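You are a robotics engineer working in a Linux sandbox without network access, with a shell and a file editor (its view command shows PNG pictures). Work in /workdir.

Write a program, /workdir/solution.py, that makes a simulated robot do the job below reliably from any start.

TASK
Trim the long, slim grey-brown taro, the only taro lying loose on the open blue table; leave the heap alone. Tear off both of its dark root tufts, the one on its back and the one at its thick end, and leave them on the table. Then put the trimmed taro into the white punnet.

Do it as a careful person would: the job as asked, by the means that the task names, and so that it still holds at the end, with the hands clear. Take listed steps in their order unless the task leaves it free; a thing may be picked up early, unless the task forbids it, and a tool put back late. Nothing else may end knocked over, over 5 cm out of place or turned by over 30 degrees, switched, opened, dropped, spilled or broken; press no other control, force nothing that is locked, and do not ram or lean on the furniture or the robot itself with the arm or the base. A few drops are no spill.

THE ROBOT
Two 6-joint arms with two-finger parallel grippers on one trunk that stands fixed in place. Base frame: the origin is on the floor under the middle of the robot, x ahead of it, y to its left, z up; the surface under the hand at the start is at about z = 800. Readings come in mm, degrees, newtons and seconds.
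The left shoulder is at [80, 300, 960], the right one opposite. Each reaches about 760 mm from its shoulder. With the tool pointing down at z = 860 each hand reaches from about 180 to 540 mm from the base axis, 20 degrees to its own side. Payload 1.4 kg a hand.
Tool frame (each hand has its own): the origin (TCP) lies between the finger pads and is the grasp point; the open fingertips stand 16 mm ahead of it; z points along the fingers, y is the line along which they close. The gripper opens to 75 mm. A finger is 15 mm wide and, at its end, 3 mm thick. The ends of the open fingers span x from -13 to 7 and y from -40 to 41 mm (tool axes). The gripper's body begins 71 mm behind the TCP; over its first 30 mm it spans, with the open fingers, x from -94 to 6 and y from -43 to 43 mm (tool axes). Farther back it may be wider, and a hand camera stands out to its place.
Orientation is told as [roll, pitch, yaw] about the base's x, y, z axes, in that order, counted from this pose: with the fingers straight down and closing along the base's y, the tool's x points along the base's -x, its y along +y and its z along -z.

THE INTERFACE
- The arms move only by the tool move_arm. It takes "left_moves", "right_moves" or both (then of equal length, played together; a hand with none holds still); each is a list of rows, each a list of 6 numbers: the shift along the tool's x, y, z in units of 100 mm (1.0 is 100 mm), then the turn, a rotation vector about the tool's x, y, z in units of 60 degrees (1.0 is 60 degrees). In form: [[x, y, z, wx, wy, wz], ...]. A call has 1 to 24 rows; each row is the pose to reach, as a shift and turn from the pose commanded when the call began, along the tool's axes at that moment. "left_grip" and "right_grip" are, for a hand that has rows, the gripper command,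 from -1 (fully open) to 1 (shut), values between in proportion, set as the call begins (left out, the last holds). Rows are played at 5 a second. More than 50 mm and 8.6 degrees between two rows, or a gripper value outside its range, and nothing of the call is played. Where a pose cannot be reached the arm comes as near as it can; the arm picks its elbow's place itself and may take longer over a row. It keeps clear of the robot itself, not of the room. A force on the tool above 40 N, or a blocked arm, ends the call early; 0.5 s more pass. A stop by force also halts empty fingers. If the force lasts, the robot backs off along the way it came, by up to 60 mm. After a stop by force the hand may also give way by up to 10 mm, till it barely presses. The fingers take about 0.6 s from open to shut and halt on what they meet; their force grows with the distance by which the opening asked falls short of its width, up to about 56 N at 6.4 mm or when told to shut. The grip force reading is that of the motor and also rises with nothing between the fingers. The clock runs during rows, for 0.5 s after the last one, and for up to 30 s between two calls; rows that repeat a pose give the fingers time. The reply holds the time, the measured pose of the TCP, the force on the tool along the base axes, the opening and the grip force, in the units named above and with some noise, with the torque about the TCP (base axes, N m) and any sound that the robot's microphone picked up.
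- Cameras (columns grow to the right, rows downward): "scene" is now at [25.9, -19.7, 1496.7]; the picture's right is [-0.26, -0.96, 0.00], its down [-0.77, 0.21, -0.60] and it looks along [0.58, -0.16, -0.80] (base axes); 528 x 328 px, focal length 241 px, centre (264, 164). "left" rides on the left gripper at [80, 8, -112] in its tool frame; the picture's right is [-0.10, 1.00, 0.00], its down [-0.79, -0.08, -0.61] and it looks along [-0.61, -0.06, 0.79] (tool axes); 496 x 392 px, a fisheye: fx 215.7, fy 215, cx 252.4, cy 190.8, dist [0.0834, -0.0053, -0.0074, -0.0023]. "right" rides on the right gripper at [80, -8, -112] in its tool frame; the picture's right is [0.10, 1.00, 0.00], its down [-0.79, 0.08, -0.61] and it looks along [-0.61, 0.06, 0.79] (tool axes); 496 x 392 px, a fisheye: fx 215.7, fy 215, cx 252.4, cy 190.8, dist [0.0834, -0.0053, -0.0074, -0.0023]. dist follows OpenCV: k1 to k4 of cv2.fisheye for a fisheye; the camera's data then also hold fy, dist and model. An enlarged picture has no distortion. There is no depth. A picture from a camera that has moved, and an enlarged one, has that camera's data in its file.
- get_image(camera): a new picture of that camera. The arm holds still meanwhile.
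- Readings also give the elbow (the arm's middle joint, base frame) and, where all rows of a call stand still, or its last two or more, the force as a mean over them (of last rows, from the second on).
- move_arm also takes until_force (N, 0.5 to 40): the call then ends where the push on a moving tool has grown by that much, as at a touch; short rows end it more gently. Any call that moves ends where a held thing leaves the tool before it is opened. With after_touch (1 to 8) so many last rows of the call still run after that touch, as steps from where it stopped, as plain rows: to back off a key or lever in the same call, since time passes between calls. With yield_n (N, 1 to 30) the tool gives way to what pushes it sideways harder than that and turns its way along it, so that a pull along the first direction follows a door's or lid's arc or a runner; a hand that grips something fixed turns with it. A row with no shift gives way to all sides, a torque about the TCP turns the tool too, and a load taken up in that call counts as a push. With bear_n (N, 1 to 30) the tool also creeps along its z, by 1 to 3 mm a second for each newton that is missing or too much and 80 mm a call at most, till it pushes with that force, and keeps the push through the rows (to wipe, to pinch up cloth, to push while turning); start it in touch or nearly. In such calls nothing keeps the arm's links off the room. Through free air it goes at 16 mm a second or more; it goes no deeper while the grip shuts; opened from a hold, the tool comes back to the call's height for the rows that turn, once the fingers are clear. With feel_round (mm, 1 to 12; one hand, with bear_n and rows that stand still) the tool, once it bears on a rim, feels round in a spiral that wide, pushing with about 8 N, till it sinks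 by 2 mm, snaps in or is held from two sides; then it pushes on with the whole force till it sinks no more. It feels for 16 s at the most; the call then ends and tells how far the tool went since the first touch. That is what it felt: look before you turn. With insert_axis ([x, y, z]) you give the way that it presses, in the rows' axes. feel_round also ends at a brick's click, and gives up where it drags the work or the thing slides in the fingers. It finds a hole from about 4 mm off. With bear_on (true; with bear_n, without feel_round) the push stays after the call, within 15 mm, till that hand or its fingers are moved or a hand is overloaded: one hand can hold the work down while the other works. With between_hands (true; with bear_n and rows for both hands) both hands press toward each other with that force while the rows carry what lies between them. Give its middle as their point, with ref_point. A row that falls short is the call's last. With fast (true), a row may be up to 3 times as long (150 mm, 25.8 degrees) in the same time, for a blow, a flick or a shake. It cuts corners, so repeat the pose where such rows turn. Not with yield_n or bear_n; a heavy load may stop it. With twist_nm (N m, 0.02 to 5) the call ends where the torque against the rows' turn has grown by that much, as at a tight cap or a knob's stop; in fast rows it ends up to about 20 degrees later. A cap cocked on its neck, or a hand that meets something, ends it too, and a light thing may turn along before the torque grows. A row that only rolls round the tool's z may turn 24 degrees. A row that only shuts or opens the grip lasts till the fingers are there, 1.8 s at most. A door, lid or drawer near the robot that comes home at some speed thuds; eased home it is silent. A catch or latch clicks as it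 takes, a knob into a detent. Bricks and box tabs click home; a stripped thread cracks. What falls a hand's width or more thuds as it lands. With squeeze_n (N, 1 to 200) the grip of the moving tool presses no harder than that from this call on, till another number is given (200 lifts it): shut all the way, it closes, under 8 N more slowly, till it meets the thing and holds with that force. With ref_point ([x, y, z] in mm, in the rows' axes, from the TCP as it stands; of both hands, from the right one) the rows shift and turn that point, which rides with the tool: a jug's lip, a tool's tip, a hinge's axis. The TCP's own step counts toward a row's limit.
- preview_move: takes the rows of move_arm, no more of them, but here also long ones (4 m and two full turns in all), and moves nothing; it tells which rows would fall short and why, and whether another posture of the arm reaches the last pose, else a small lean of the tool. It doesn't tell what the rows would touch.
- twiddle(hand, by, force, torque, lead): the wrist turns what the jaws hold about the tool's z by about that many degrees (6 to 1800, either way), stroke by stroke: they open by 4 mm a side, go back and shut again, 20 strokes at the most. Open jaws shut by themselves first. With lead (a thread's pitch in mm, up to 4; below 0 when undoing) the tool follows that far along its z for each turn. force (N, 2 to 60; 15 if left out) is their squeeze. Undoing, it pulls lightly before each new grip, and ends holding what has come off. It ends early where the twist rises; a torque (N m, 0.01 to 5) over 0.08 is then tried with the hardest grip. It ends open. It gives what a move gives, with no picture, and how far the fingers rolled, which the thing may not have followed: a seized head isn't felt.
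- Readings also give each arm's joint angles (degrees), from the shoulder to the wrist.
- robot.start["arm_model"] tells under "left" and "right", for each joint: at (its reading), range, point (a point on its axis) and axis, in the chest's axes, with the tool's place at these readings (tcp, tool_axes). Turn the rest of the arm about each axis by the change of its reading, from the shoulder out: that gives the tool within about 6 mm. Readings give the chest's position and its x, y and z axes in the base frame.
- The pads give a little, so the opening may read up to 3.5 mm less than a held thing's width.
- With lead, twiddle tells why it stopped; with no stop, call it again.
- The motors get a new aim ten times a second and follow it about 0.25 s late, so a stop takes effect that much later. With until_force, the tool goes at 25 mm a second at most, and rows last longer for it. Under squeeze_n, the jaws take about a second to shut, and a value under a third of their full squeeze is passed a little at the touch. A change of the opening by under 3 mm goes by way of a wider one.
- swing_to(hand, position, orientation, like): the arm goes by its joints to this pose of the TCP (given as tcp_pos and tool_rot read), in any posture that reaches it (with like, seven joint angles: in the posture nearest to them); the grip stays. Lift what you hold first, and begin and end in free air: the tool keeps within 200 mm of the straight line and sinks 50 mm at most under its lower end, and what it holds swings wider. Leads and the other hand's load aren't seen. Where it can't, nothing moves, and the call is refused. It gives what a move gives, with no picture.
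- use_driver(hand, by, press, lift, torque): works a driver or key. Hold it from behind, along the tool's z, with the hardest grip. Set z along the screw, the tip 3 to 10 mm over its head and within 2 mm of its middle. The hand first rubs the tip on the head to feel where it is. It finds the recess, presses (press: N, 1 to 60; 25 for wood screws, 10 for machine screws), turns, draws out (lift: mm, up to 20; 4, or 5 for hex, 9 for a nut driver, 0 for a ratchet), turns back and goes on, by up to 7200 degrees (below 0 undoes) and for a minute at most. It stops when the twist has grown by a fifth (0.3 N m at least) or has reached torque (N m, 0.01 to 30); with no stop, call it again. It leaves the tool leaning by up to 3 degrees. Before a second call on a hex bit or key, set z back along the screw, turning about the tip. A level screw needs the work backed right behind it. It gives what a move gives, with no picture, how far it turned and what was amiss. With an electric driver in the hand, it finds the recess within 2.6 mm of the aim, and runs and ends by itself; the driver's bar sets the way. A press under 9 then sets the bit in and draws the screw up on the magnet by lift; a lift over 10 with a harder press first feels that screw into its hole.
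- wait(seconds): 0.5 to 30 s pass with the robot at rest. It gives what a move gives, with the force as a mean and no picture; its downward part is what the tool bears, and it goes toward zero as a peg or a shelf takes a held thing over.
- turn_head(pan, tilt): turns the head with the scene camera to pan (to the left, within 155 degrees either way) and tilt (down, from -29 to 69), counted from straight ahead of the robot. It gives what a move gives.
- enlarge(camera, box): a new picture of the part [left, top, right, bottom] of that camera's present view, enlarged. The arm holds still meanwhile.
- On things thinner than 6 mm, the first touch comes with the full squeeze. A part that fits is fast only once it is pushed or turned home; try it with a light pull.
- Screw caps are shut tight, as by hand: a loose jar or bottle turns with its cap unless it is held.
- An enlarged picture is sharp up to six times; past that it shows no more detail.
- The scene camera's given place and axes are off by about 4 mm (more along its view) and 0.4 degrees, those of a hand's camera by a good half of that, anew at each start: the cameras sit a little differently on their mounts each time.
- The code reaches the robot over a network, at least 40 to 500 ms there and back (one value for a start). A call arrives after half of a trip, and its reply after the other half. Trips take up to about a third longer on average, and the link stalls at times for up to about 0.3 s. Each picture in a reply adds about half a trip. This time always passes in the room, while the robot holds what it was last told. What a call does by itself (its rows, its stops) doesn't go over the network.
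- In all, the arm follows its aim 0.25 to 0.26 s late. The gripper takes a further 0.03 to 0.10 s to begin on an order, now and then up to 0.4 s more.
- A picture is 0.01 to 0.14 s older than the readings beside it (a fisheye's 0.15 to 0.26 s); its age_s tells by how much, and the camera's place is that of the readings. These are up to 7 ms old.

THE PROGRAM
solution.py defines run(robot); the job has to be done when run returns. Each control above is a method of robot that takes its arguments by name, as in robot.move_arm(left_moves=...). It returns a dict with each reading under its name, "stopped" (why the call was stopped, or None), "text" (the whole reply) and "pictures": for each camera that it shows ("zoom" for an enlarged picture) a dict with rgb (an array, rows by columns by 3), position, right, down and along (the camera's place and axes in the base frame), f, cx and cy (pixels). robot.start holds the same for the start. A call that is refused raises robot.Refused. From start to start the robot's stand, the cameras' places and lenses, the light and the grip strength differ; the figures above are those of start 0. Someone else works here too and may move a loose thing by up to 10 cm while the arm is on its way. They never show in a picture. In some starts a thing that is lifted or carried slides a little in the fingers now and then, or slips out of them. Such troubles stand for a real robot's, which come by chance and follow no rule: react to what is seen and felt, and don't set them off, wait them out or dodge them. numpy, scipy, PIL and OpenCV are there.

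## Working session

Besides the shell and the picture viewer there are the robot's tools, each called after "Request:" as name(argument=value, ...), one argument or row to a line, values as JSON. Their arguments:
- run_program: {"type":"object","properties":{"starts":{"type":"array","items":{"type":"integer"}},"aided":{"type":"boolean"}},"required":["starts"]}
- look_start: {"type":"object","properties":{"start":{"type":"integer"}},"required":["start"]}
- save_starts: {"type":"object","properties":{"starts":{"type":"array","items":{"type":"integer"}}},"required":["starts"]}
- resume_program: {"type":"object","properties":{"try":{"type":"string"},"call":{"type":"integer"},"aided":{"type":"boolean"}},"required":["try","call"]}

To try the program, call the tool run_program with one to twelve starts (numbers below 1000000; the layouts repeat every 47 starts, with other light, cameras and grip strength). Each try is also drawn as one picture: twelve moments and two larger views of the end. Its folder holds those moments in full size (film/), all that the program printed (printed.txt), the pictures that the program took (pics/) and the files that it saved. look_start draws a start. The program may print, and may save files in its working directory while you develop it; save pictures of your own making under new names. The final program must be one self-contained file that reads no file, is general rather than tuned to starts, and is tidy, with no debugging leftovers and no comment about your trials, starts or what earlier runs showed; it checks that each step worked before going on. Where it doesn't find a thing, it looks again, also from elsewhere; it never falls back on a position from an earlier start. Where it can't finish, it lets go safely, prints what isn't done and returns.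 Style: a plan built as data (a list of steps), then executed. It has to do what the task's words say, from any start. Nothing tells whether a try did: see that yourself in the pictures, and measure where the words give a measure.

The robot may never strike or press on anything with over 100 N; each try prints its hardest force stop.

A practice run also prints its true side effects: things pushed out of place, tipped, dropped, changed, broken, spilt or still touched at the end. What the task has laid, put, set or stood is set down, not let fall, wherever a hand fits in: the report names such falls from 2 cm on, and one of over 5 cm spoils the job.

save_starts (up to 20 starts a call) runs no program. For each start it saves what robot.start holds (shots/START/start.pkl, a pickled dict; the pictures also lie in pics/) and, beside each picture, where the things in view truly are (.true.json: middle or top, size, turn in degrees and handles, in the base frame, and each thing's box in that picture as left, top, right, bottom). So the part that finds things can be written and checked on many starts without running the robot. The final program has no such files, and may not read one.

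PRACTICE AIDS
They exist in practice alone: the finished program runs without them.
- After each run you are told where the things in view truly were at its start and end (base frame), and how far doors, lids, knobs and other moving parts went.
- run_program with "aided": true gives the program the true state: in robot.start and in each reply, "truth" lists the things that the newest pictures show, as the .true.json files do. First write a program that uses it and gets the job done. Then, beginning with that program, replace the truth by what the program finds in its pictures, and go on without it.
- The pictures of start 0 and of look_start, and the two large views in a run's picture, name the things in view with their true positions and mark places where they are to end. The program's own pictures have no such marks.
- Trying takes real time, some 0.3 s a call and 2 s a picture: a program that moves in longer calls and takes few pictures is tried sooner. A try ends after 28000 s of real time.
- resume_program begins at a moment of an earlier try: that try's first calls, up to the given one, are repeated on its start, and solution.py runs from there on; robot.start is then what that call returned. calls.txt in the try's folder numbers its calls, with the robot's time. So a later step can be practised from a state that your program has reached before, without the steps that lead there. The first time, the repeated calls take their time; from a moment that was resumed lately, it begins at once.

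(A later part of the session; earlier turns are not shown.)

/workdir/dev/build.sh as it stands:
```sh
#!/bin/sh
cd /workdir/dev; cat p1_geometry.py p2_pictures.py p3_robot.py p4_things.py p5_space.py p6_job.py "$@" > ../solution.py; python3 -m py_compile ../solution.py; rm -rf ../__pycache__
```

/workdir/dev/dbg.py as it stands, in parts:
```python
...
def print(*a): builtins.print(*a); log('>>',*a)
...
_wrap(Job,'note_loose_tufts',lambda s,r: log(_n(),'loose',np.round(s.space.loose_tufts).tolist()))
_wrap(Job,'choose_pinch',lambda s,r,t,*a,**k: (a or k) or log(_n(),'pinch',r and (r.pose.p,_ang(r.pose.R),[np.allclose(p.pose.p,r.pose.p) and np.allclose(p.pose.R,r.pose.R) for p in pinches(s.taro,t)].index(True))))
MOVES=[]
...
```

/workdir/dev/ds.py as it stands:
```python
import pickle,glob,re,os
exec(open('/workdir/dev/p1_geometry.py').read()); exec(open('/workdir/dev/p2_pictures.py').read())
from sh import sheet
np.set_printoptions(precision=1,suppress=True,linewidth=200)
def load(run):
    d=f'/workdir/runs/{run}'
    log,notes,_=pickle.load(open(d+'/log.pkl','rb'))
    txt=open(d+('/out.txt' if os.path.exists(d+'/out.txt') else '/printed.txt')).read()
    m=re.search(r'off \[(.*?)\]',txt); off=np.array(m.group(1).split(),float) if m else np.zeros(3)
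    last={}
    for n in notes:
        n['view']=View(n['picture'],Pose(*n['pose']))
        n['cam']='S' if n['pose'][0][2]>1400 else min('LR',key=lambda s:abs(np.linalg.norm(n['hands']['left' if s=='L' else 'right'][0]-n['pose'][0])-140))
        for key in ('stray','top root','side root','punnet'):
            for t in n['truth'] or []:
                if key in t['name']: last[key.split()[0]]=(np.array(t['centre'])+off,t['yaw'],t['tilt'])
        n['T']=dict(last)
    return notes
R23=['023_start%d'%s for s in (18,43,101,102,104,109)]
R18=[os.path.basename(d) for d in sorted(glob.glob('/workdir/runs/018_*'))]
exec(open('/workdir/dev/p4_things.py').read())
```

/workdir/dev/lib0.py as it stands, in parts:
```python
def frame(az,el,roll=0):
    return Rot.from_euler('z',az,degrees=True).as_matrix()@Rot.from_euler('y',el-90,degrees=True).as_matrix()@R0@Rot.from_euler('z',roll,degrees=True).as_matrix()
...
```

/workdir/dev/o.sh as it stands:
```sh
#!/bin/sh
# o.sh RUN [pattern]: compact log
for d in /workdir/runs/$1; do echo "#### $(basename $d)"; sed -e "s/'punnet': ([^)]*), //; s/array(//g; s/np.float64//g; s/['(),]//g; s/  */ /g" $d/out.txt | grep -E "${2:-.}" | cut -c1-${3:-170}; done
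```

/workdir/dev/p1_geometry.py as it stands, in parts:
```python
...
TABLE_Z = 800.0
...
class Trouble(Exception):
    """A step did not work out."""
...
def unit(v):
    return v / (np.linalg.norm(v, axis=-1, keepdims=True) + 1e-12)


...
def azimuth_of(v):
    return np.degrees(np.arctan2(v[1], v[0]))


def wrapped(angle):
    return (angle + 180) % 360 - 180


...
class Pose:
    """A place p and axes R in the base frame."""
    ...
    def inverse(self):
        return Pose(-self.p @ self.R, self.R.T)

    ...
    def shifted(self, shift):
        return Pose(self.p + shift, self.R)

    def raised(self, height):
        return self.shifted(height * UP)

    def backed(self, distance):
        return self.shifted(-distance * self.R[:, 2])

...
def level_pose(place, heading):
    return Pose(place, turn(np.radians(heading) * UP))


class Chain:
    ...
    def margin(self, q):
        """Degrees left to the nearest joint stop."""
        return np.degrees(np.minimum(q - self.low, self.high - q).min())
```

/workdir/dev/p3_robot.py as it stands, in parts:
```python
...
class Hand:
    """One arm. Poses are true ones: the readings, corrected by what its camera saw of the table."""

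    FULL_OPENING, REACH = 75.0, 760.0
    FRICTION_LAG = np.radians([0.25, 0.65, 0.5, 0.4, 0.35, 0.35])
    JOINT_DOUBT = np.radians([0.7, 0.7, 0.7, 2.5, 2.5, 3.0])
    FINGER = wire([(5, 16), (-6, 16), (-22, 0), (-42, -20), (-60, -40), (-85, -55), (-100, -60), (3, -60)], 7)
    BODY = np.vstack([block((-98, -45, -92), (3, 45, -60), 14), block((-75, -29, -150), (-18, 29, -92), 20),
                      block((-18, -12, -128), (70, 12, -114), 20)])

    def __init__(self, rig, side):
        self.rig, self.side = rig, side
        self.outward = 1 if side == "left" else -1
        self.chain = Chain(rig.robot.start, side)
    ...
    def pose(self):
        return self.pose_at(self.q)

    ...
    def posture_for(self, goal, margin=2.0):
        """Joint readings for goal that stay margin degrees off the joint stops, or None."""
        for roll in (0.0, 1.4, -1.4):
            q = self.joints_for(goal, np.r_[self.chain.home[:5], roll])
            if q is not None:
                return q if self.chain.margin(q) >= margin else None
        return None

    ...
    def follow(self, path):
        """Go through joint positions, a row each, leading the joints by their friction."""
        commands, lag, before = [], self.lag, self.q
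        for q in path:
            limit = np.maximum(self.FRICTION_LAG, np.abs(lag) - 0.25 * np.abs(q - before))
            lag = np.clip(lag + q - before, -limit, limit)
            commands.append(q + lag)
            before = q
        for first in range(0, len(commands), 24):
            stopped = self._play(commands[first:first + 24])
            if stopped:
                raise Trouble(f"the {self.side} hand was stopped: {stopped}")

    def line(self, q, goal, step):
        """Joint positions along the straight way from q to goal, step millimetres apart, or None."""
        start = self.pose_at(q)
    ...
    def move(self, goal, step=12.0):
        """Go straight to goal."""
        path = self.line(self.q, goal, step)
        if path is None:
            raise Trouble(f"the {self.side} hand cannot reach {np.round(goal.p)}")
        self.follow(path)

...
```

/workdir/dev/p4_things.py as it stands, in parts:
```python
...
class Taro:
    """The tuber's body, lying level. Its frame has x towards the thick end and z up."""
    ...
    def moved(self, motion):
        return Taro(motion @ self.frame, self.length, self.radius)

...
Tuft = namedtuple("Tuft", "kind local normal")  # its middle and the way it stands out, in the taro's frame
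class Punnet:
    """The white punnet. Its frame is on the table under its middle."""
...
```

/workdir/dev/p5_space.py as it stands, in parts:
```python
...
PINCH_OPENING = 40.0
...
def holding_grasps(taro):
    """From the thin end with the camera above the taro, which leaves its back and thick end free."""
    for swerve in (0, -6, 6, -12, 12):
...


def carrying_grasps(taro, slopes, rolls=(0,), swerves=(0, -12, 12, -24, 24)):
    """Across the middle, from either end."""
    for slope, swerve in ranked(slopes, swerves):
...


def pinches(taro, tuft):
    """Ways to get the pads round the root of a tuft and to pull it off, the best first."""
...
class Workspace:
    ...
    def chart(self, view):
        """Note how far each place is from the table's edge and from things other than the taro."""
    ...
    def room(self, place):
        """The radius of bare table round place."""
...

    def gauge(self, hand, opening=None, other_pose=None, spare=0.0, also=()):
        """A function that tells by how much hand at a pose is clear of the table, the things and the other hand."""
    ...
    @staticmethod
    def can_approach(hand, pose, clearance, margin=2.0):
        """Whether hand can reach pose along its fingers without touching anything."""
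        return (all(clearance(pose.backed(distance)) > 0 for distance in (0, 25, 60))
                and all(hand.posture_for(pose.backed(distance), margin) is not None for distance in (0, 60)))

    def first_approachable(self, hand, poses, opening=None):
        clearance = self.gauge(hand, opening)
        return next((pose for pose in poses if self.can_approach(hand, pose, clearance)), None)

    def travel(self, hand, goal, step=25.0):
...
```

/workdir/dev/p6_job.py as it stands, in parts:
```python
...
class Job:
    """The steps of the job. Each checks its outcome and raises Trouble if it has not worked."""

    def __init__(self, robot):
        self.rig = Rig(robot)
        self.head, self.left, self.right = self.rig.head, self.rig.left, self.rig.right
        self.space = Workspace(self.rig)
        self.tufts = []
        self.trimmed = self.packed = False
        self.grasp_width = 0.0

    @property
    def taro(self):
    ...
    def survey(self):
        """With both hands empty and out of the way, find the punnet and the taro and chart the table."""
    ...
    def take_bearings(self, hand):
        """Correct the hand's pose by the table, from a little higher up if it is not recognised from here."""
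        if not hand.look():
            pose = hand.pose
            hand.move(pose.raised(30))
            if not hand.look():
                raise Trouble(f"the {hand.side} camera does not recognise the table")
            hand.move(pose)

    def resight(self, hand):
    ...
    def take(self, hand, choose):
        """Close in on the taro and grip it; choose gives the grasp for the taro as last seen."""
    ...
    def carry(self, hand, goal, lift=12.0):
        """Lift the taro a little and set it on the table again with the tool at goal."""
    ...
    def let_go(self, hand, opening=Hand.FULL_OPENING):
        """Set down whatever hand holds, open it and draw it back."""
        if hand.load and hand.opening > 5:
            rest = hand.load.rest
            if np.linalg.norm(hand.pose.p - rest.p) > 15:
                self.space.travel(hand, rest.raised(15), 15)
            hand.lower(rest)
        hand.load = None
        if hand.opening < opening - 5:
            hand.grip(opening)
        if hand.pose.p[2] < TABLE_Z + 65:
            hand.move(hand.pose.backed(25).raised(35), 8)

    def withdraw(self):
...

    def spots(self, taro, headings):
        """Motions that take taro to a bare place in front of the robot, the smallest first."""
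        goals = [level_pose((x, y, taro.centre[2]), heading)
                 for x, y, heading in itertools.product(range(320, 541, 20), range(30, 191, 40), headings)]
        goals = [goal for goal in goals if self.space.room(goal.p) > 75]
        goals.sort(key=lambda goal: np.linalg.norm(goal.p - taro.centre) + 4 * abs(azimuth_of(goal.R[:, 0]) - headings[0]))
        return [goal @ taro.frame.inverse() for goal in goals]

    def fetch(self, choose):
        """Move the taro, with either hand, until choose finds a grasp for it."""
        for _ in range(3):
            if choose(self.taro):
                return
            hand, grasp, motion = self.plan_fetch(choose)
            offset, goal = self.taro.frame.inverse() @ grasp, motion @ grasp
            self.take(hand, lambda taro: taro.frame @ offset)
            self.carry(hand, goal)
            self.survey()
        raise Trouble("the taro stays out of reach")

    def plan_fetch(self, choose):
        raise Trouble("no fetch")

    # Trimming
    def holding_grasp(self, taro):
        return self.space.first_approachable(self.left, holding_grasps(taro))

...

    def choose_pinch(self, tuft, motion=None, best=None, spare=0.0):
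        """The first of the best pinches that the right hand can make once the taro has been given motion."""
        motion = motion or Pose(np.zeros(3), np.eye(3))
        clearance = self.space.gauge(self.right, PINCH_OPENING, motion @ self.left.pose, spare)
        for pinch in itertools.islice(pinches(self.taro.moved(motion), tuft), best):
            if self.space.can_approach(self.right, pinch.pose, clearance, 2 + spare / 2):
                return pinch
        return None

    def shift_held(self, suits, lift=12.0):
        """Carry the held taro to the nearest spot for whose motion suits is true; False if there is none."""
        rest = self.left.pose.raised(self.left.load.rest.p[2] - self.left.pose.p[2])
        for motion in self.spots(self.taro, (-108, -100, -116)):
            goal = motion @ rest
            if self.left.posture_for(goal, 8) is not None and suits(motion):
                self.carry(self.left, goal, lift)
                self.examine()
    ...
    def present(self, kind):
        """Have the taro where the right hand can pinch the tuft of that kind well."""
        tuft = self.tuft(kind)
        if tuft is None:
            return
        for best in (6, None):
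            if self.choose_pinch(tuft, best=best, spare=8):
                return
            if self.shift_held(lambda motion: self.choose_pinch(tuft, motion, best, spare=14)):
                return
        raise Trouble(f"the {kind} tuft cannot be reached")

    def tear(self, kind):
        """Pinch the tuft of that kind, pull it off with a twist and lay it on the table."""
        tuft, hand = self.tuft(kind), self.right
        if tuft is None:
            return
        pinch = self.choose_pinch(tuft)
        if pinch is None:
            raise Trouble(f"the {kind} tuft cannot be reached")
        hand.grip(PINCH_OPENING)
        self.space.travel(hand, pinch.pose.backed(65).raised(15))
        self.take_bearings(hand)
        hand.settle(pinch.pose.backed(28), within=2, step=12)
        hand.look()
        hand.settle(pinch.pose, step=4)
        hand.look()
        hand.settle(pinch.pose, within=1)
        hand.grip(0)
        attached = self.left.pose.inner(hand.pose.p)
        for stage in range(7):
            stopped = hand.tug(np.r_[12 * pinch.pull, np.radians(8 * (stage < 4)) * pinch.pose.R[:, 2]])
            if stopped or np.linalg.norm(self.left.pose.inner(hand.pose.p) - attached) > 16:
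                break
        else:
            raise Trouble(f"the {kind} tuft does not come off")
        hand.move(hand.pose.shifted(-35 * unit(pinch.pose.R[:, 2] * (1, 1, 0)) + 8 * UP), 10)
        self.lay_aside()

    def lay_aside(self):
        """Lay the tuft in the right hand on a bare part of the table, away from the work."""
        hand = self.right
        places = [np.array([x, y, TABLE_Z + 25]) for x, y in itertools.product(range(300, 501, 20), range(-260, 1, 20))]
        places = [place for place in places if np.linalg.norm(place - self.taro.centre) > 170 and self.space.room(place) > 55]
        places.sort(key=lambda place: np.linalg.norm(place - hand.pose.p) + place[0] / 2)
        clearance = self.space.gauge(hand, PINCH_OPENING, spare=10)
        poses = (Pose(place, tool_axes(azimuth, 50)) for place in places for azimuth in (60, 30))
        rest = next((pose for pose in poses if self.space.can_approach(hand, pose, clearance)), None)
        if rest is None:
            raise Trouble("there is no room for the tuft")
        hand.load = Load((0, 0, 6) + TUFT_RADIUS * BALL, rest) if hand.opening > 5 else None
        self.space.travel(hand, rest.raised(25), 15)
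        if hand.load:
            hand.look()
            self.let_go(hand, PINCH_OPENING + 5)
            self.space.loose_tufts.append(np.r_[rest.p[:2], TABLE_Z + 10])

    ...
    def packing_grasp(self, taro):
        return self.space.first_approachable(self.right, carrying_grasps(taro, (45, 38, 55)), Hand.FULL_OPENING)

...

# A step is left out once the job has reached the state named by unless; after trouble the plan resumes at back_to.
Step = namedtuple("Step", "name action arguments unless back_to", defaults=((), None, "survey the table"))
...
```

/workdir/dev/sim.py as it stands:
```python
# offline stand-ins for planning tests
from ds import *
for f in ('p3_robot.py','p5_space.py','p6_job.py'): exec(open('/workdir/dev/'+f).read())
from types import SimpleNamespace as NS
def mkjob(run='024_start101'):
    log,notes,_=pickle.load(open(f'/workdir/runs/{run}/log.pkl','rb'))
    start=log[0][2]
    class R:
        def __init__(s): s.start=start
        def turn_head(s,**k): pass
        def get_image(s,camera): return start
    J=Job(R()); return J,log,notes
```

```bash
cd /workdir; dev/o.sh '025_start11[34]' '.' 170; ls runs/025_start113
```

```text
#### 025_start113
== survey the table [4] {stray: 457 76 817 -90 17 top: 458 74 845 -90 17 side: 469 41 823 -90 17}
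 [10] loose []
 [16] left calib True [ 78.3 6.7 -111.5]
 [18] right calib True [ 81.1 -8.8 -115.2]
== hold the taro [18] {stray: 457 76 817 -90 17 top: 458 74 845 -90 17 side: 469 41 823 -90 17}
 [27] left grip 0 -> 35.5 [455.6 82.5 823. ] [-93.5 55.7]
 [30] taro [454.9 73.8 819.7] -96 L [455.8 82.2 823. ] [-93.5 55.7] 35.5 [back [-3.3 -1. 22.7] end [26.2 12.8 2.3]]
== present the back tuft [30] {stray: 457 76 817 -90 17 top: 457 74 845 -90 17 side: 468 41 822 -90 17}
== tear off the back tuft [30] {stray: 457 76 817 -90 17 top: 457 74 845 -90 17 side: 468 41 822 -90 17}
 [30] pinch [453.2 68.4 847.3] [83.1 27. ] 0
 [31] right grip 40 -> 40.2 [ 395.7 -303.3 886. ] [-127.1 86.1]
 [43] right grip 0 -> 21.4 [454.9 68.9 848.1] [82.5 26.9]
 [44] tug 21.1 [454.4 66.7 850.1] [-5.0 -2.2 -2.0]
 [45] tug 20.7 [453.1 65.5 854.2] [-1.8 0.4 -3.8]
 [46] tug 20.7 [452. 62.3 858.5] [-2.2 0.8 -5.5]
 [47] pop 
 [47] tug 19.1 [450.9 64. 884.4] [6.3 3.2 -2.1]
 [53] right grip 45 -> 45.2 [377.7 -80.6 821.9] [60.3 50.4]
== check the back [54] {stray: 453 70 817 -89 17 top: 380 -89 807 -103 0 side: 464 35 823 -89 17}
 [57] taro [451.5 67.8 819.8] -95 L [452.4 76.6 822.9] [-94.5 55.3] 35.5 [end [26.4 12.9 1.8]]
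 [58] loose [[380.0 -80.0 810.0]]
== present the end tuft [58] {stray: 453 70 817 -89 17 top: 380 -89 807 -103 0 side: 465 35 823 -89 17}
 [58] carry left [422.9 78.3 823. ] [-107.9 55.3]
 [66] taro [419.5 70.2 819.6] -109 L [422.4 78.4 822.8] [-107.9 55.1] 35.5 [end [26.3 13. 2.7]]
== tear off the end tuft [66] {stray: 422 72 817 -103 18 top: 380 -89 807 -103 0 side: 425 35 823 -103 18}
 [66] pinch [427.1 25.1 822.1] [103.1 40. ] 0
 [67] right grip 40 -> 40.2 [370.2 -94.8 877.5] [60. 50.1]
 [85] pop 
 [85] right grip 0 -> 19.9 [426.4 24.3 822. ] [103. 40.]
 [86] tug 19.9 [430.5 14.5 828.5] [1.7 0.8 -0.5]
 [87] tug 19.9 [434.1 2.9 834.1] [-5.4 -1.1 0.0]
 [93] right grip 45 -> 44.9 [ 457.9 -101.6 823.1] [60.2 50.2]
== check the thick end [94] {stray: 422 71 817 -102 18 top: 380 -89 807 -103 0 side: 483 -79 806 128 92}
 [97] taro [419.3 69.1 819.8] -108 L [422.2 77.3 822.9] [-108.1 54.7] 35.5 []
 [98] loose [[476.0 -76.0 812.0] [372.0 -87.0 812.0]]
== let go of the taro [98] {stray: 422 71 817 -102 18 top: 380 -89 807 -103 0 side: 483 -79 806 128 92}
 [99] left grip 70 -> 70.6 [421.8 77. 822.3] [-108. 54.7]
== pick the taro up [103] {stray: 410 72 817 -111 35 top: 380 -89 807 -103 0 side: 483 -79 806 128 92}
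 [104] right grip 75 -> 74.9 [ 449.6 -114.9 878.7] [60.3 50.2]
 [116] right grip 0 -> 35.9 [407.2 69.1 822.6] [68.8 44.9]
== put the taro into the punnet [116] {stray: 411 72 817 -111 34 top: 380 -89 807 -103 0 side: 483 -79 806 128 92}
 [117] placing [ 590.3 -127. 826.3] [10.2 44.9] [ 583.3 -128.3 800. ]
 [126] right grip 54 -> 54.2 [ 588.2 -128.2 823.8] [10.2 45. ]
== check the result [127] {stray: 597 -129 821 -172 35 top: 380 -89 807 -103 0 side: 483 -79 806 128 92}
 [128] right grip 75 -> 74.9 [ 587.7 -127. 896.6] [10.1 45.5]
 [130] left grip 75 -> 74.9 [398.3 309.4 885.7] [64.8 88.7]
 [137] loose [[476.0 -76.0 812.0] [373.0 -86.0 812.0]]
>> The trimmed taro is in the punnet; tufts seen on the table: 2 of 2.
END {stray: 597 -129 821 -172 35 top: 380 -89 807 -103 0 side: 483 -79 806 128 92}
#### 025_start114
== survey the table [4] {stray: 507 176 817 -90 17 top: 508 174 845 -90 17 side: 519 141 823 -90 17}
 [9] loose []
 [15] left calib True [ 80.6 7.3 -116.9]
 [17] right calib True [ 76.3 -9.6 -109.3]
== hold the taro [17] {stray: 507 176 817 -90 17 top: 508 174 845 -90 17 side: 519 141 823 -90 17}
 [33] left grip 0 -> 35.5 [504.1 175.7 823.3] [-92.4 56.2]
 [36] taro [503.1 166.4 819.9] -95 L [504. 176. 823.2] [-92.6 56.2] 35.5 [back [-3.7 -0.8 22.5] end [25.9 12.4 1.9]]
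== present the back tuft [36] {stray: 507 176 817 -90 17 top: 507 174 845 -90 17 side: 518 141 823 -90 17}
== tear off the back tuft [36] {stray: 507 176 817 -90 17 top: 507 174 845 -90 17 side: 518 141 823 -90 17}
 [36] pinch [501.7 161.4 847.2] [84. 27.] 0
 [37] right grip 40 -> 40.2 [ 390.4 -303.8 886.8] [58.9 89. ]
 [54] pop 
 [54] right grip 0 -> 20.7 [502.3 161.9 847.4] [83.9 26.8]
 [55] tug 20.7 [498.1 161.2 855.1] [0.7 1.3 -1.7]
 [56] tug 20.7 [500.3 160.4 872.3] [-2.4 -1.4 -0.6]
 [62] right grip 45 -> 44.5 [419.1 0.2 824.5] [60.1 50. ]
== check the back [63] {stray: 507 175 817 -90 17 top: 418 7 807 -81 0 side: 518 140 823 -90 17}
 [66] taro [502.7 165.4 819.8] -94 L [503.7 175.1 823.1] [-92.5 56.1] 35.5 [end [26.2 12.4 2. ]]
 [68] loose [[409.0 3.0 812.0]]
== present the end tuft [68] {stray: 507 175 817 -90 17 top: 418 7 807 -81 0 side: 518 140 823 -90 17}
 [68] carry left [503.2 199.1 823.3] [-106.2 56.1]
 [75] taro [498.8 190.7 819.9] -108 L [502.1 199.9 823.2] [-106.6 56.1] 35.5 [end [26.2 12.3 1. ]]
== tear off the end tuft [75] {stray: 504 200 817 -104 17 top: 418 7 807 -81 0 side: 506 163 823 -104 17}
 [75] pinch [503.6 145.6 820.7] [90.3 40. ] 5
 [76] right grip 40 -> 39.8 [411.9 -14.6 878.4] [60.2 50.1]
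 [94] pop 
 [94] right grip 0 -> 0.0 [504.3 140.2 815.6] [90.2 40.8]
 [95] tug 0.0 [501.4 133. 816. ] [12.0 9.5 -1.9]
 [96] tug 0.0 [503.8 121.9 822.8] [6.8 5.6 -1.7]
== check the thick end [98] {stray: 504 204 817 -103 17 top: 418 7 807 -81 0 side: 510 168 809 -87 95}
 [101] taro [499.4 194. 819.9] -105 L [502.7 203.8 823.2] [-106.2 55.8] 35.5 [end [ 24.8 17.6 -13.9]]
 [101] carry left [463.7 159.6 823.3] [-108.9 55.8]
 [109] taro [457.7 149.6 820.2] -111 L [461.4 158.6 823.5] [-109.5 55.6] 35.5 []
 [110] loose [[409.0 3.0 812.0]]
== let go of the taro [110] {stray: 463 158 817 -105 18 top: 418 7 807 -81 0 side: 510 168 809 -87 95}
 [111] left grip 70 -> 70.6 [461.8 158.4 823.5] [-109.4 55.6]
== pick the taro up [115] {stray: 451 160 817 -114 35 top: 418 7 807 -81 0 side: 534 146 807 81 88}
 [116] right grip 75 -> 74.9 [479.1 -1.3 846.4] [60.2 50.4]
 [125] right grip 0 -> 36.3 [444.5 151.3 823.3] [65.9 45. ]
== put the taro into the punnet [125] {stray: 451 162 817 -116 36 top: 418 7 807 -81 0 side: 534 146 807 81 88}
 [126] placing [637.3 -32.9 826.3] [16.9 45. ] [630.4 -35. 800. ]
 [131] right LOOK FAILED [636.2 -34.1 888.7]
 [137] right grip 54 -> 54.2 [640.7 -31.3 830.3] [17.1 43.8]
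== check the result [138] {stray: 651 -26 821 -165 35 top: 418 7 807 -81 0 side: 534 146 807 81 88}
 [139] right grip 75 -> 74.9 [637.4 -33.2 901.4] [17. 44.9]
 [141] left grip 75 -> 74.9 [396. 301.3 885.3] [76.4 89.8]
 [147] loose [[529.0 140.0 812.0] [408.0 3.0 812.0]]
>> The trimmed taro is in the punnet; tufts seen on the table: 2 of 2.
END {stray: 651 -26 821 -165 35 top: 418 7 807 -81 0 side: 534 146 807 81 88}
calls.txt
film
film.png
log.pkl
out.txt
pics
printed.txt
solution.py
```

```bash
cd /workdir; python3 - <<'E'
import pickle,numpy as np
np.set_printoptions(precision=1,suppress=True,linewidth=200)
log,notes,M=pickle.load(open('runs/025_start110/log.pkl','rb'))
for m in M:
    if 54<=m['call']<=79:
        r=log[m['call']][2]
        s=m['side']
        print(m['call'],s[0],len(m['cmd']),'cmd',np.degrees(m['cmd'][-1]),'got',np.degrees(m['q1']),'F',r[s+'_contact_force'],'T',r[s+'_ft_torque'], 'reach' in r['text'])
print(log[77][2]['text'][:900])
E
```

```text
54 r 9 cmd [ 30.9  21.4 106.   10.6  71.3 -16.1] got [ 31.2  22.1 106.7  10.1  71.8 -15.6] F [0.0, 1.3, -2.5] T [-0.02, -0.02, -0.02] False
60 l 4 cmd [ 5.8 60.2 57.7 57.7 57.2 89.5] got [ 5.9 61.  58.5 56.6 57.4 89.5] F [1.3, 0.4, -1.5] T [-0.07, -0.02, -0.02] False
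61 l 4 cmd [ 8.  74.1 32.8 78.  58.1 74.5] got [ 7.8 72.2 35.6 75.5 58.1 74.4] F [-12.4, 0.7, -0.1] T [-0.08, -0.02, 0.09] False
63 l 5 cmd [ 8.1 76.6 25.7 81.4 57.6 75.3] got [ 8.  75.9 26.5 74.1 58.1 74.7] F [2.5, -0.3, -3.4] T [-0.18, -0.69, -0.03] False
64 l 5 cmd [ 7.9 76.  25.4 86.  57.4 75.5] got [ 7.8 76.5 26.3 75.2 58.1 75. ] F [-5.6, -1.1, -3.6] T [-0.13, -1.28, 0.0] False
65 l 5 cmd [ 8.  74.9 25.4 89.6 57.2 75.5] got [ 8.  74.  28.8 76.2 58.  75.1] F [-10.0, 0.2, -5.6] T [-0.18, -1.35, -0.04] False
66 l 3 cmd [ 7.8 76.2 23.4 92.5 57.1 75.2] got [ 7.9 73.8 30.3 77.3 57.9 75.1] F [4.5, -1.8, -4.1] T [-0.16, -1.23, -0.03] False
67 l 2 cmd [ 7.8 77.5 20.3 94.6 57.  74.9] got [ 7.9 74.  30.3 77.5 57.9 75.1] F [-0.7, -1.9, -5.4] T [-0.13, -1.26, -0.01] True
68 l 2 cmd [ 7.9 78.7 17.3 96.5 56.9 74.7] got [ 7.9 73.1 31.1 77.7 57.9 75.1] F [3.2, -1.4, -3.8] T [-0.11, -1.24, -0.01] False
69 l 5 cmd [ 7.9 80.5 15.6 95.8 56.8 74.6] got [ 7.8 73.1 31.6 77.5 57.7 75.1] F [7.2, -1.7, -3.2] T [-0.09, -0.89, 0.0] False
70 l 4 cmd [ 8.1 82.3 13.6 95.6 57.  74.5] got [ 8.  74.3 29.5 76.5 57.7 74.9] F [-15.4, -0.2, -3.5] T [-0.2, -1.19, -0.02] False
71 l 4 cmd [ 7.9 83.3 13.  96.3 57.1 74.7] got [ 7.9 74.9 30.  76.3 57.8 74.9] F [-9.1, 0.1, -2.9] T [-0.15, -1.19, -0.03] False
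75 r 3 cmd [ 30.8  21.3 105.7  10.7  71.3 -16.1] got [ 31.1  21.9 106.5  10.3  71.6 -15.7] F [-0.2, -0.1, -1.3] T [0.01, -0.03, -0.05] False
76 r 8 cmd [ 23.3  68.4  25.5  63.2  42.3 -58.5] got [ 23.5  66.   29.3  60.2  42.8 -58.2] F [3.8, 1.2, 1.2] T [0.01, -0.02, 0.02] False
78 r 3 cmd [ 23.3  68.4  25.5  63.2  42.3 -58.5] got [ 23.4  67.3  29.4  62.4  42.8 -58.3] F [-6.3, -1.5, -2.6] T [-0.03, 0.02, 0.01] False
79 r 3 cmd [ 23.3  68.4  25.5  63.2  42.3 -58.5] got [ 23.4  67.5  29.4  61.   42.8 -58.2] F [8.9, 3.2, 0.4] T [-0.09, 0.07, -0.03] False
taken
```

View /workdir/runs/025_start110/film.png

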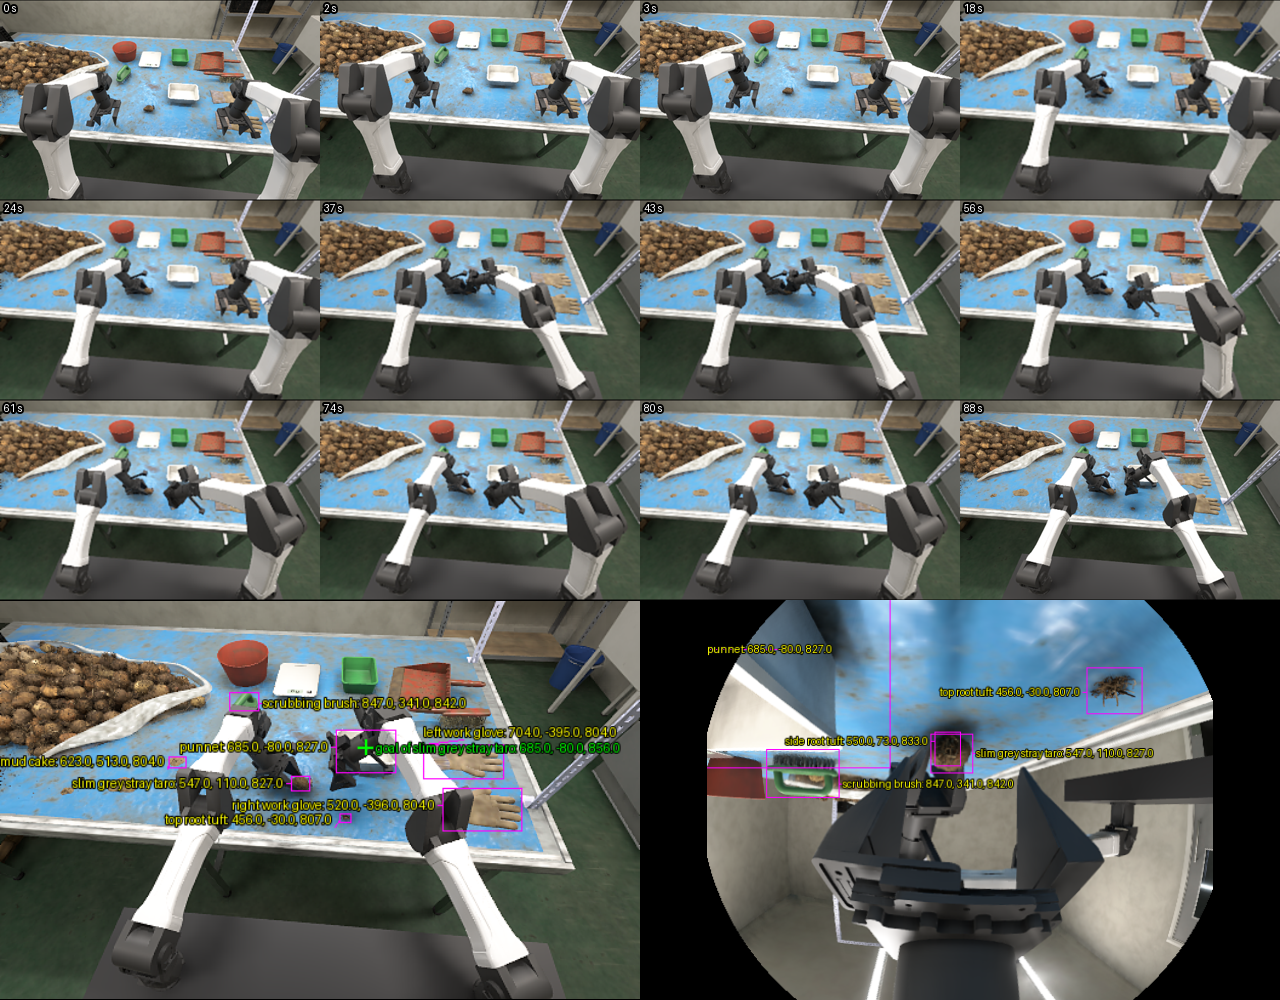

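```bash
cd /workdir; python3 - <<'E'
import pickle,numpy as np,glob
np.set_printoptions(precision=0,suppress=True,linewidth=200)
log,notes,M=pickle.load(open('runs/025_start110/log.pkl','rb'))
print(log[67][2]['text'][:300])
for d in sorted(glob.glob('runs/025_*')):
    log,notes,M=pickle.load(open(d+'/log.pkl','rb'))
    print(d[-3:],*[f"\n   {m['call']} {m['side'][0]} {np.degrees(m['q1'])} lag {np.round(np.degrees(m['lag0']),1).tolist()}" for m in M if m['grip'] and len(m['cmd'])==5])
E
```

```text
time_s: 73.6
left_tcp_pos: [547.1, 107.0, 838.6]
left_tool_rot: [-7.2, 31.4, 65.7]
left_contact_force: [-0.7, -1.9, -5.4]
left_ft_torque: [-0.13, -1.26, -0.01]
left_gripper_width: 35.3
left_gripper_force: 51.2
left_joint angles: [7.9, 73.9, 0.0, 30.4, 77.4, 57.9, 75.1]
left_elbow: [331.0, 261.9, 103
110 
   30 l [ 6. 62. 59. 55. 57. 89.] lag [0.1, 0.1, 0.2, -0.1, 0.4, 0.4] 
   43 r [ 32.  60.  62.   3.  45. -26.] lag [0.3, 0.7, -0.1, 0.1, 0.3, -0.5]
111 
   28 l [ 12.  51.  79.  42.  56. 101.] lag [0.3, 0.6, 0.4, -0.4, -0.2, 0.5] 
   46 r [ 28.  49.  84.  -1.  42. -34.] lag [0.1, 0.5, -0.3, -0.5, -0.2, 0.1] 
   84 r [ 26.  60.  58.  48.  41. -67.] lag [0.1, -1.1, -0.0, 0.0, 0.2, 0.1] 
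   113 r [ 35.  49.  79.  15.  62. -28.] lag [0.1, 0.5, -0.6, -0.1, 0.5, 0.2]
112 
   34 l [ 6. 52. 78. 48. 58. 97.] lag [0.0, -0.9, 0.0, -0.1, -0.5, 0.1] 
   46 r [ 35.  49.  83. -11.  48. -25.] lag [0.3, 0.7, -0.5, -0.5, 0.6, 0.5] 
   88 r [ 35.  60.  59.  23.  49. -41.] lag [0.1, 0.0, 0.2, 0.1, -0.2, -0.0] 
   126 r [ 42.  60.  56.  18.  67. -21.] lag [0.0, -0.1, -0.8, 0.5, -0.2, 0.1]
113 
   27 l [ 13.  45.  94.  37.  57. 103.] lag [0.3, 0.4, 0.9, -0.8, 0.2, 0.7] 
   43 r [ 32.  38. 105. -18.  44. -31.] lag [0.1, 0.8, -0.3, -0.7, 0.4, 0.2] 
   85 r [ 30.  41.  92.  23.  40. -63.] lag [-0.2, -0.1, -0.9, 0.7, -0.0, -0.5] 
   116 r [ 42.  34. 107.  -6.  69. -19.] lag [-0.1, 0.5, -1.0, 0.7, -0.1, -0.1]
114 
   33 l [-1. 55. 73. 57. 55. 83.] lag [0.1, -0.2, 0.5, -0.4, -0.6, 0.3] 
   54 r [ 39.  61.  61.   4.  51. -28.] lag [-0.1, -0.6, -0.2, 0.1, -0.5, 0.2] 
   94 r [ 38.  77.  27.  41.  54. -40.] lag [-0.2, -1.1, 0.8, -0.3, -0.4, -0.0] 
   125 r [ 47.  54.  71.  12.  77. -14.] lag [0.1, 0.7, -0.4, -0.3, 0.2, 0.5]
115 
   35 l [ 5. 42. 97. 38. 54. 95.] lag [-0.3, -0.6, 0.2, -0.0, -0.3, -0.0] 
   52 r [ 37.  47.  90.  -9.  48. -31.] lag [0.1, -0.9, -0.3, -0.4, -0.1, 0.0] 
   88 r [ 35.  56.  67.  26.  47. -49.] lag [-0.1, -0.9, -0.3, -0.2, 0.0, 0.2] 
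   118 r [ 44.  53.  72.  16.  69. -23.] lag [-0.0, 0.0, -0.3, -0.0, 0.5, -0.3]
```

```bash
cd /workdir; python3 - <<'E'
import pickle
log,notes,M=pickle.load(open('runs/025_start110/log.pkl','rb'))
t=log[67][2]['text']; i=t.find('reach'); print(t[i-250:i+200])
E
cd dev; python3 - <<'E'
import re
p='p1_geometry.py'; s=open(p).read()
s=s.replace('''        """Degrees left to the nearest joint stop."""
        return np.degrees(np.minimum(q - self.low, self.high - q).min())''','''        """Degrees left to the nearest joint stop; an elbow that is nearly straight counts as being near one."""
        return min(np.degrees(np.minimum(q - self.low, self.high - q).min()), (np.degrees(q[2]) - 15) / 6)''')
open(p,'w').write(s)
E
cat > e13.py <<'E'
from sim import *
import time
J,log,notes=mkjob('025_start110')
sp=J.space
back=Tuft('back',np.array([-3.7,-0.9,22.8]),None); end=Tuft('end',np.array([26.3,12.8,2.3]),None)
def mk(x,y,h=-94): return Taro(level_pose((x,y,819.6),h),63,20)
t=mk(500,100); back=back._replace(normal=unit(back.local/t.halves)); end=end._replace(normal=unit(end.local/t.halves))
J.left.q=J.left.chain.home
for h in (-100,-108,-116):
  print('heading',h)
  for y in (190,150,110,70,30,-10):
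    row=''
    for x in range(340,541,40):
        t=mk(x,y,h); g=next(holding_grasps(t)); ql=J.left.posture_for(g,0)
        ms=[]
        for tf in (back,end):
            p=next(pinches(t,tf)); q=J.right.posture_for(p.pose,0); q2=J.right.posture_for(p.pose.backed(60),0)
            ms.append(-1 if q is None or q2 is None else min(J.right.chain.margin(q),J.right.chain.margin(q2)))
        row+=f"  {x}: {-1 if ql is None else J.left.chain.margin(ql):3.0f}{ms[0]:3.0f}{ms[1]:3.0f}"
    print(f'{y:4}',row)
E
python3 e13.py
```

```text
1.4, 65.7]
left_contact_force: [-0.7, -1.9, -5.4]
left_ft_torque: [-0.13, -1.26, -0.01]
left_gripper_width: 35.3
left_gripper_force: 51.2
left_joint angles: [7.9, 73.9, 0.0, 30.4, 77.4, 57.9, 75.1]
left_elbow: [331.0, 261.9, 1033.1]
left hand out of reach, approached as far as the arm can: row 1 (row 1: joint 4 at its end (1 is at the shoulder); short by 3.0 mm and 1.0 degrees)
right_tcp_pos: [442.5, -21.2, 894.0]
right_tool_rot: [3.9, -44.4, 52.
heading -100
 190   340:  18 15 10  380:  16 14  8  420:  14 12  4  460:  11 11 -1  500:   9  8 -1  540:   4  5 -1
 150   340:  18 17 12  380:  16 16  9  420:  14 14  6  460:  12 12 -1  500:   9 10 -1  540:   5  8 -1
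 110   340:  18 18 13  380:  16 17 11  420:  14 15  8  460:  12 14  2  500:   9 12 -1  540:   5  9 -1
  70   340:  18 19 14  380:  16 18 11  420:  14 17  9  460:  12 15  4  500:   9 13 -1  540:   5 11 -1
  30   340:  14 20 14  380:  16 19 12  420:  14 17  9  460:  11 16  5  500:   8 14 -1  540:   4 12 -1
 -10   340:   7 21 14  380:  10 20 12  420:  13 18 10  460:  11 16  6  500:   8 14 -1  540:   2 12 -1
heading -108
 190   340:  17 16 12  380:  15 14 10  420:  12 13  7  460:  10 11  3  500:   6  9 -1  540:  -1  7 -1
 150   340:  17 17 14  380:  15 16 12  420:  13 15  9  460:  10 13  6  500:   7 11 -1  540:  -1  9 -1
 110   340:  17 19 15  380:  15 17 13  420:  13 16 11  460:  10 14  8  500:   7 13  3  540:  -1 10 -1
  70   340:  17 20 16  380:  15 19 14  420:  13 17 11  460:  10 16  9  500:   6 14  4  540:  -1 12 -1
  30   340:  16 21 16  380:  14 20 14  420:  12 18 12  460:   9 17  9  500:   6 15  5  540:  -1 13 -1
 -10   340:  16 22 16  380:  14 21 14  420:  11 19 12  460:   9 17  9  500:   5 16  6  540:  -1 14 -1
heading -116
 190   340:  16 16 13  380:  13 15 12  420:  11 13 10  460:   8 12  7  500:  -1 10  1  540:  -1  7 -1
 150   340:  16 17 15  380:  14 16 13  420:  11 15 11  460:   8 13  9  500:   2 12  5  540:  -1 10 -1
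 110   340:  16 19 16  380:  14 18 14  420:  11 16 12  460:   8 15 10  500:   3 13  7  540:  -1 11  1
  70   340:  15 20 17  380:  13 19 15  420:  11 18 13  460:   8 16 11  500:   3 14  8  540:  -1 13  4
  30   340:  15 21 18  380:  13 20 16  420:  10 19 14  460:   7 17 12  500:  -1 15  9  540:  -1 14  5
 -10   340:  14 17 18  380:  12 21 16  420:  10 20 14  460:   6 18 12  500:  -1 16  9  540:  -1 14  5
```

```bash
cd /workdir/dev; cp -r /workdir/dev /tmp/dev_bak1; python3 - <<'E'
def sub(p,a,b):
    s=open(p).read(); assert s.count(a)==1,(p,a,s.count(a)); open(p,'w').write(s.replace(a,b))
# anti-windup
sub('p3_robot.py','''    FRICTION_LAG = np.radians([0.25, 0.65, 0.5, 0.4, 0.35, 0.35])
''','''    FRICTION_LAG, MOST_LAG = np.radians([0.25, 0.65, 0.5, 0.4, 0.35, 0.35]), np.radians(3.0)
''')
sub('p3_robot.py','''limit = np.maximum(self.FRICTION_LAG, np.abs(lag) - 0.25 * np.abs(q - before))''',
 '''limit = np.clip(np.abs(lag) - 0.25 * np.abs(q - before), self.FRICTION_LAG, self.MOST_LAG)''')
sub('p3_robot.py','''                raise Trouble(f"the {self.side} hand was stopped: {stopped}")
''','''                raise Trouble(f"the {self.side} hand was stopped: {stopped}")
            if np.abs(self.lag).max() > 2.5 * self.MOST_LAG:
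                raise Trouble(f"the {self.side} hand does not follow")
''')
sub('p5_space.py','''    def first_approachable(self, hand, poses, opening=None):
        clearance = self.gauge(hand, opening)
        return next((pose for pose in poses if self.can_approach(hand, pose, clearance)), None)
''','''    def approachable(self, hand, grasps, margin):
        """Those of the grasps that the open hand can make."""
        clearance = self.gauge(hand, Hand.FULL_OPENING)
        return (pose for pose in grasps if self.can_approach(hand, pose, clearance, margin))
''')
sub('p5_space.py','def can_approach(hand, pose, clearance, margin=2.0):','def can_approach(hand, pose, clearance, margin):')
p='p6_job.py'
sub(p,'''        if hand.pose.p[2] < TABLE_Z + 65:
            hand.move(hand.pose.backed(25).raised(35), 8)
''','''        pose = hand.pose
        if pose.p[2] < TABLE_Z + 65:
            inward = unit(hand.chain.points[1] - pose.p)
            retreats = (pose.backed(25).raised(35), pose.raised(45), pose.raised(40).shifted(20 * inward))
            hand.follow(next(filter(None, (hand.line(hand.q, retreat, 8) for retreat in retreats)), []))
''')
sub(p,'''            hand, grasp, motion = self.plan_fetch(choose)
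            offset, goal = self.taro.frame.inverse() @ grasp, motion @ grasp
            self.take(hand, lambda taro: taro.frame @ offset)
            self.carry(hand, goal)
            self.survey()
        raise Trouble("the taro stays out of reach")

    def plan_fetch(self, choose):
        raise Trouble("no fetch")
''','''            hand, grasp, goal = self.plan_fetch(choose)
            seen_at = self.taro.centre
            self.take(hand, lambda taro: grasp.shifted(taro.centre - seen_at))
            self.carry(hand, goal)
            self.survey()
        raise Trouble("the taro stays out of reach")

    def plan_fetch(self, choose):
        """A hand, its grasp and where to take that, so that choose finds a grasp or at least comes nearer to one."""
        swing = wrapped(self.HEADINGS[0] - self.taro.heading)
        ends = [[motion for motion in self.spots(self.HEADINGS[:1]) if choose(self.taro.moved(motion))]]
        ends += [self.spots([self.taro.heading + share * swing]) for share in (0.7, 0.4, 0)]
        grasps = list(carrying_grasps(self.taro, (55, 45, 70, 38, 85), (0, 180), (0, -15, 15, -30, 30, -42, 42)))
        starts = [(hand, grasp) for margin in (5, 2) for hand in self.rig.hands
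                  for grasp in itertools.islice(self.space.approachable(hand, grasps, margin), 10)]
        for motions, (hand, grasp) in itertools.product(ends, starts):
            clearance = self.space.gauge(hand, Hand.FULL_OPENING)
            for goal in (motion @ grasp for motion in motions[::3]):
                if self.space.can_approach(hand, goal, clearance, 5):
                    return hand, grasp, goal
        raise Trouble("neither hand can get at the taro")
''')
sub(p,'''    def spots(self, taro, headings):
        """Motions that take taro to a bare place in front of the robot, the smallest first."""
        goals = [level_pose((x, y, taro.centre[2]), heading)
                 for x, y, heading in itertools.product(range(320, 541, 20), range(30, 191, 40), headings)]
        goals = [goal for goal in goals if self.space.room(goal.p) > 75]
        goals.sort(key=lambda goal: np.linalg.norm(goal.p - taro.centre) + 4 * abs(azimuth_of(goal.R[:, 0]) - headings[0]))
        return [goal @ taro.frame.inverse() for goal in goals]
''','''    def spots(self, headings):
        """Motions that take the taro to a bare place in front of the robot, the smallest first."""
        taro = self.taro
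        places = [np.array([x, y, taro.centre[2]]) for x in range(340, 521, 20) for y in range(30, 191, 40)]
        goals = [(np.linalg.norm(place - taro.centre) + 4 * abs(heading - headings[0]), level_pose(place, heading))
                 for place in places if self.space.room(place) > 75 for heading in headings]
        return [goal @ taro.frame.inverse() for _, goal in sorted(goals, key=lambda entry: entry[0])]
''')
sub(p,'''    """The steps of the job. Each checks its outcome and raises Trouble if it has not worked."""
''','''    """The steps of the job. Each checks its outcome and raises Trouble if it has not worked."""

    HEADINGS = (-108, -100, -116)  # ways for the thick end to point that suit both hands
''')
sub(p,'return self.space.first_approachable(self.left, holding_grasps(taro))','return next(self.space.approachable(self.left, holding_grasps(taro), 5), None)')
sub(p,'return self.space.first_approachable(self.right, carrying_grasps(taro, (45, 38, 55)), Hand.FULL_OPENING)','return next(self.space.approachable(self.right, carrying_grasps(taro, (45, 38, 55)), 5), None)')
sub(p,'''    def choose_pinch(self, tuft, motion=None, best=None, spare=0.0):
        """The first of the best pinches that the right hand can make once the taro has been given motion."""
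        motion = motion or Pose(np.zeros(3), np.eye(3))
        clearance = self.space.gauge(self.right, PINCH_OPENING, motion @ self.left.pose, spare)
        for pinch in itertools.islice(pinches(self.taro.moved(motion), tuft), best):
            if self.space.can_approach(self.right, pinch.pose, clearance, 2 + spare / 2):
                return pinch
        return None

    def shift_held(self, suits, lift=12.0):
        """Carry the held taro to the nearest spot for whose motion suits is true; False if there is none."""
        rest = self.left.pose.raised(self.left.load.rest.p[2] - self.left.pose.p[2])
        for motion in self.spots(self.taro, (-108, -100, -116)):
            goal = motion @ rest
            if self.left.posture_for(goal, 8) is not None and suits(motion):
''','''    def choose_pinch(self, tuft, margin, best=None, motion=Pose(np.zeros(3), np.eye(3))):
        """The first of the best pinches that the right hand can make once the taro has been given motion."""
        clearance = self.space.gauge(self.right, PINCH_OPENING, motion @ self.left.pose, spare=2 * margin - 4)
        for pinch in itertools.islice(pinches(self.taro.moved(motion), tuft), best):
            if self.space.can_approach(self.right, pinch.pose, clearance, margin):
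                return pinch
        return None

    def shift_held(self, suits, lift=12.0):
        """Carry the held taro to the nearest spot for whose motion suits is true; False if there is none."""
        rest = self.left.pose.raised(self.left.load.rest.p[2] - self.left.pose.p[2])
        for motion in self.spots(self.HEADINGS):
            goal = motion @ rest
            if self.left.posture_for(goal, 8) is not None and suits(motion):
''')
sub(p,'''        for best in (6, None):
            if self.choose_pinch(tuft, best=best, spare=8):
                return
            if self.shift_held(lambda motion: self.choose_pinch(tuft, motion, best, spare=14)):
                return
''','''        for margin, best in ((7, 1), (6, 6), (4, None)):
            if self.choose_pinch(tuft, margin, best):
                return
            if self.shift_held(lambda motion: self.choose_pinch(tuft, margin + 2, best, motion)):
                return
''')
sub(p,'pinch = self.choose_pinch(tuft)\n','pinch = self.choose_pinch(tuft, 4)\n')
sub(p,'if self.space.can_approach(hand, pose, clearance)), None)','if self.space.can_approach(hand, pose, clearance, 5)), None)')
s=open(p).read(); i=s.index('# A step is left out')
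s=s[:i]+'''# After trouble the plan starts over; a step is left out once the job has reached the state named by unless.
Step = namedtuple("Step", "name action arguments unless", defaults=((), None))

PLAN = [
    Step("survey the table", Job.survey),
    Step("hold the taro", Job.hold, unless="trimmed"),
    Step("present the back tuft", Job.present, ["back"], "trimmed"),
    Step("tear off the back tuft", Job.tear, ["back"], "trimmed"),
    Step("check the back", Job.confirm, ["back"], "trimmed"),
    Step("present the end tuft", Job.present, ["end"], "trimmed"),
    Step("tear off the end tuft", Job.tear, ["end"], "trimmed"),
    Step("check the thick end", Job.confirm, ["end"], "trimmed"),
    Step("let go of the taro", Job.release, unless="trimmed"),
    Step("pick the taro up", Job.pick_up, unless="packed"),
    Step("put the taro into the punnet", Job.pack, unless="packed"),
    Step("check the result", Job.verify),
]
GIVING_UP = [Step("let go and draw back", Job.withdraw)]
MOST_ATTEMPTS = 10


def execute(job, plan):
    """Carry out the steps in turn; False as soon as one of them fails."""
    for step in plan:
        if step.unless and getattr(job, step.unless):
            continue
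        try:
            step.action(job, *step.arguments)
        except (Trouble, job.rig.robot.Refused) as trouble:
            print(f"Could not {step.name}: {trouble}.")
            return False
    return True


def run(robot):
    job = Job(robot)
    if not any(execute(job, PLAN) for _ in range(MOST_ATTEMPTS)):
        execute(job, GIVING_UP)
        print("Not done: " + ("" if job.trimmed else "trimming the taro, and ") + "putting the taro into the punnet.")
'''
open(p,'w').write(s)
sub('dbg.py',"lambda s,r,t,*a,**k: (a or k) or","lambda s,r,t,*a,**k: len(a)>1 or")
E
cat > e14.py <<'E'
from sim import *
import time
J,log,notes=mkjob('025_start110')
sp=J.space
notes=load('025_start110')
sp.punnet=Punnet(level_pose((685,-80,800),0),np.array([65,90.]))
sp.taro=Taro(level_pose((557,126,819.6),-94),63,20)
sp.chart(J.head.view)
for x,y,h in [(557,126,-94),(600,126,-94),(657,126,-94),(630,200,-94),(557,226,-94),(557,26,-94),(460,126,-94),(557,126,-60),(557,126,-130),(557,126,0),(557,126,90),(557,126,180),(640,126,-130),(640,126,-50),(480,-100,-94),(600,60,-94)]:
    sp.taro=Taro(level_pose((x,y,819.6),h),63,20); t=time.time()
    if J.holding_grasp(sp.taro): print(x,y,h,'direct'); continue
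    try:
        hand,g,goal=J.plan_fetch(J.holding_grasp)
        t2=sp.taro.moved(goal@g.inverse())
        print(x,y,h,hand.side,'az',round(azimuth_of(g.R[:,2])),'slope',round(np.degrees(np.arcsin(-g.R[2,2]))),'x up',round(g.R[2,0],1),np.degrees(hand.posture_for(g,0)).round(),'->',t2.centre,round(t2.heading),bool(J.holding_grasp(t2)),round(time.time()-t,1),'s')
    except Trouble as e: print(x,y,h,e,round(time.time()-t,1))
E
python3 e14.py
```

```text
557 126 -94 direct
600 126 -94 left az -79 slope 55 x up 0.6 [  5.  65.  54.  50.  56. 109.] -> [520.  110.  819.6] -108 True 11.1 s
657 126 -94 left az -64 slope 38 x up -0.8 [  8.  67.  46.  31.  49. -42.] -> [520.  110.  819.6] -108 True 15.2 s
630 200 -94 left az -64 slope 45 x up -0.7 [  2.  61.  53.  40.  51. -53.] -> [520.  190.  819.6] -108 True 17.1 s
557 226 -94 direct
557 26 -94 direct
460 126 -94 direct
557 126 -60 left az -60 slope 55 x up -0.6 [ 15.  47.  78.  29.  66. -40.] -> [500.  150.  819.6] -108 True 8.0 s
557 126 -130 left az 50 slope 55 x up -0.6 [ 26.  59.  54.  58. 124.  73.] -> [500.  190.  819.6] -108 True 8.3 s
557 126 0 left az 0 slope 55 x up -0.6 [ 22.  43.  86.  18. 102.  18.] -> [500.  150.  819.6] -108 True 10.7 s
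557 126 90 left az -90 slope 55 x up 0.6 [ 5. 62. 59. 56. 55. 96.] -> [500.  190.  819.6] -108 True 10.8 s
557 126 180 left az 0 slope 55 x up -0.6 [ 22.  43.  86.  18. 102.  18.] -> [500.  190.  819.6] -108 True 11.4 s
640 126 -130 left az 35 slope 38 x up -0.8 [ 26.  65.  50.  33. 133.  47.] -> [520.  190.  819.6] -108 True 19.8 s
640 126 -50 left az -50 slope 45 x up -0.7 [ 11.  58.  61.  22.  64. -29.] -> [500.   70.  819.6] -108 True 13.5 s
480 -100 -94 direct
600 60 -94 left az -79 slope 38 x up -0.8 [ 15.  63.  54.  35.  45. -52.] -> [520.   70.  819.6] -108 True 9.7 s
```

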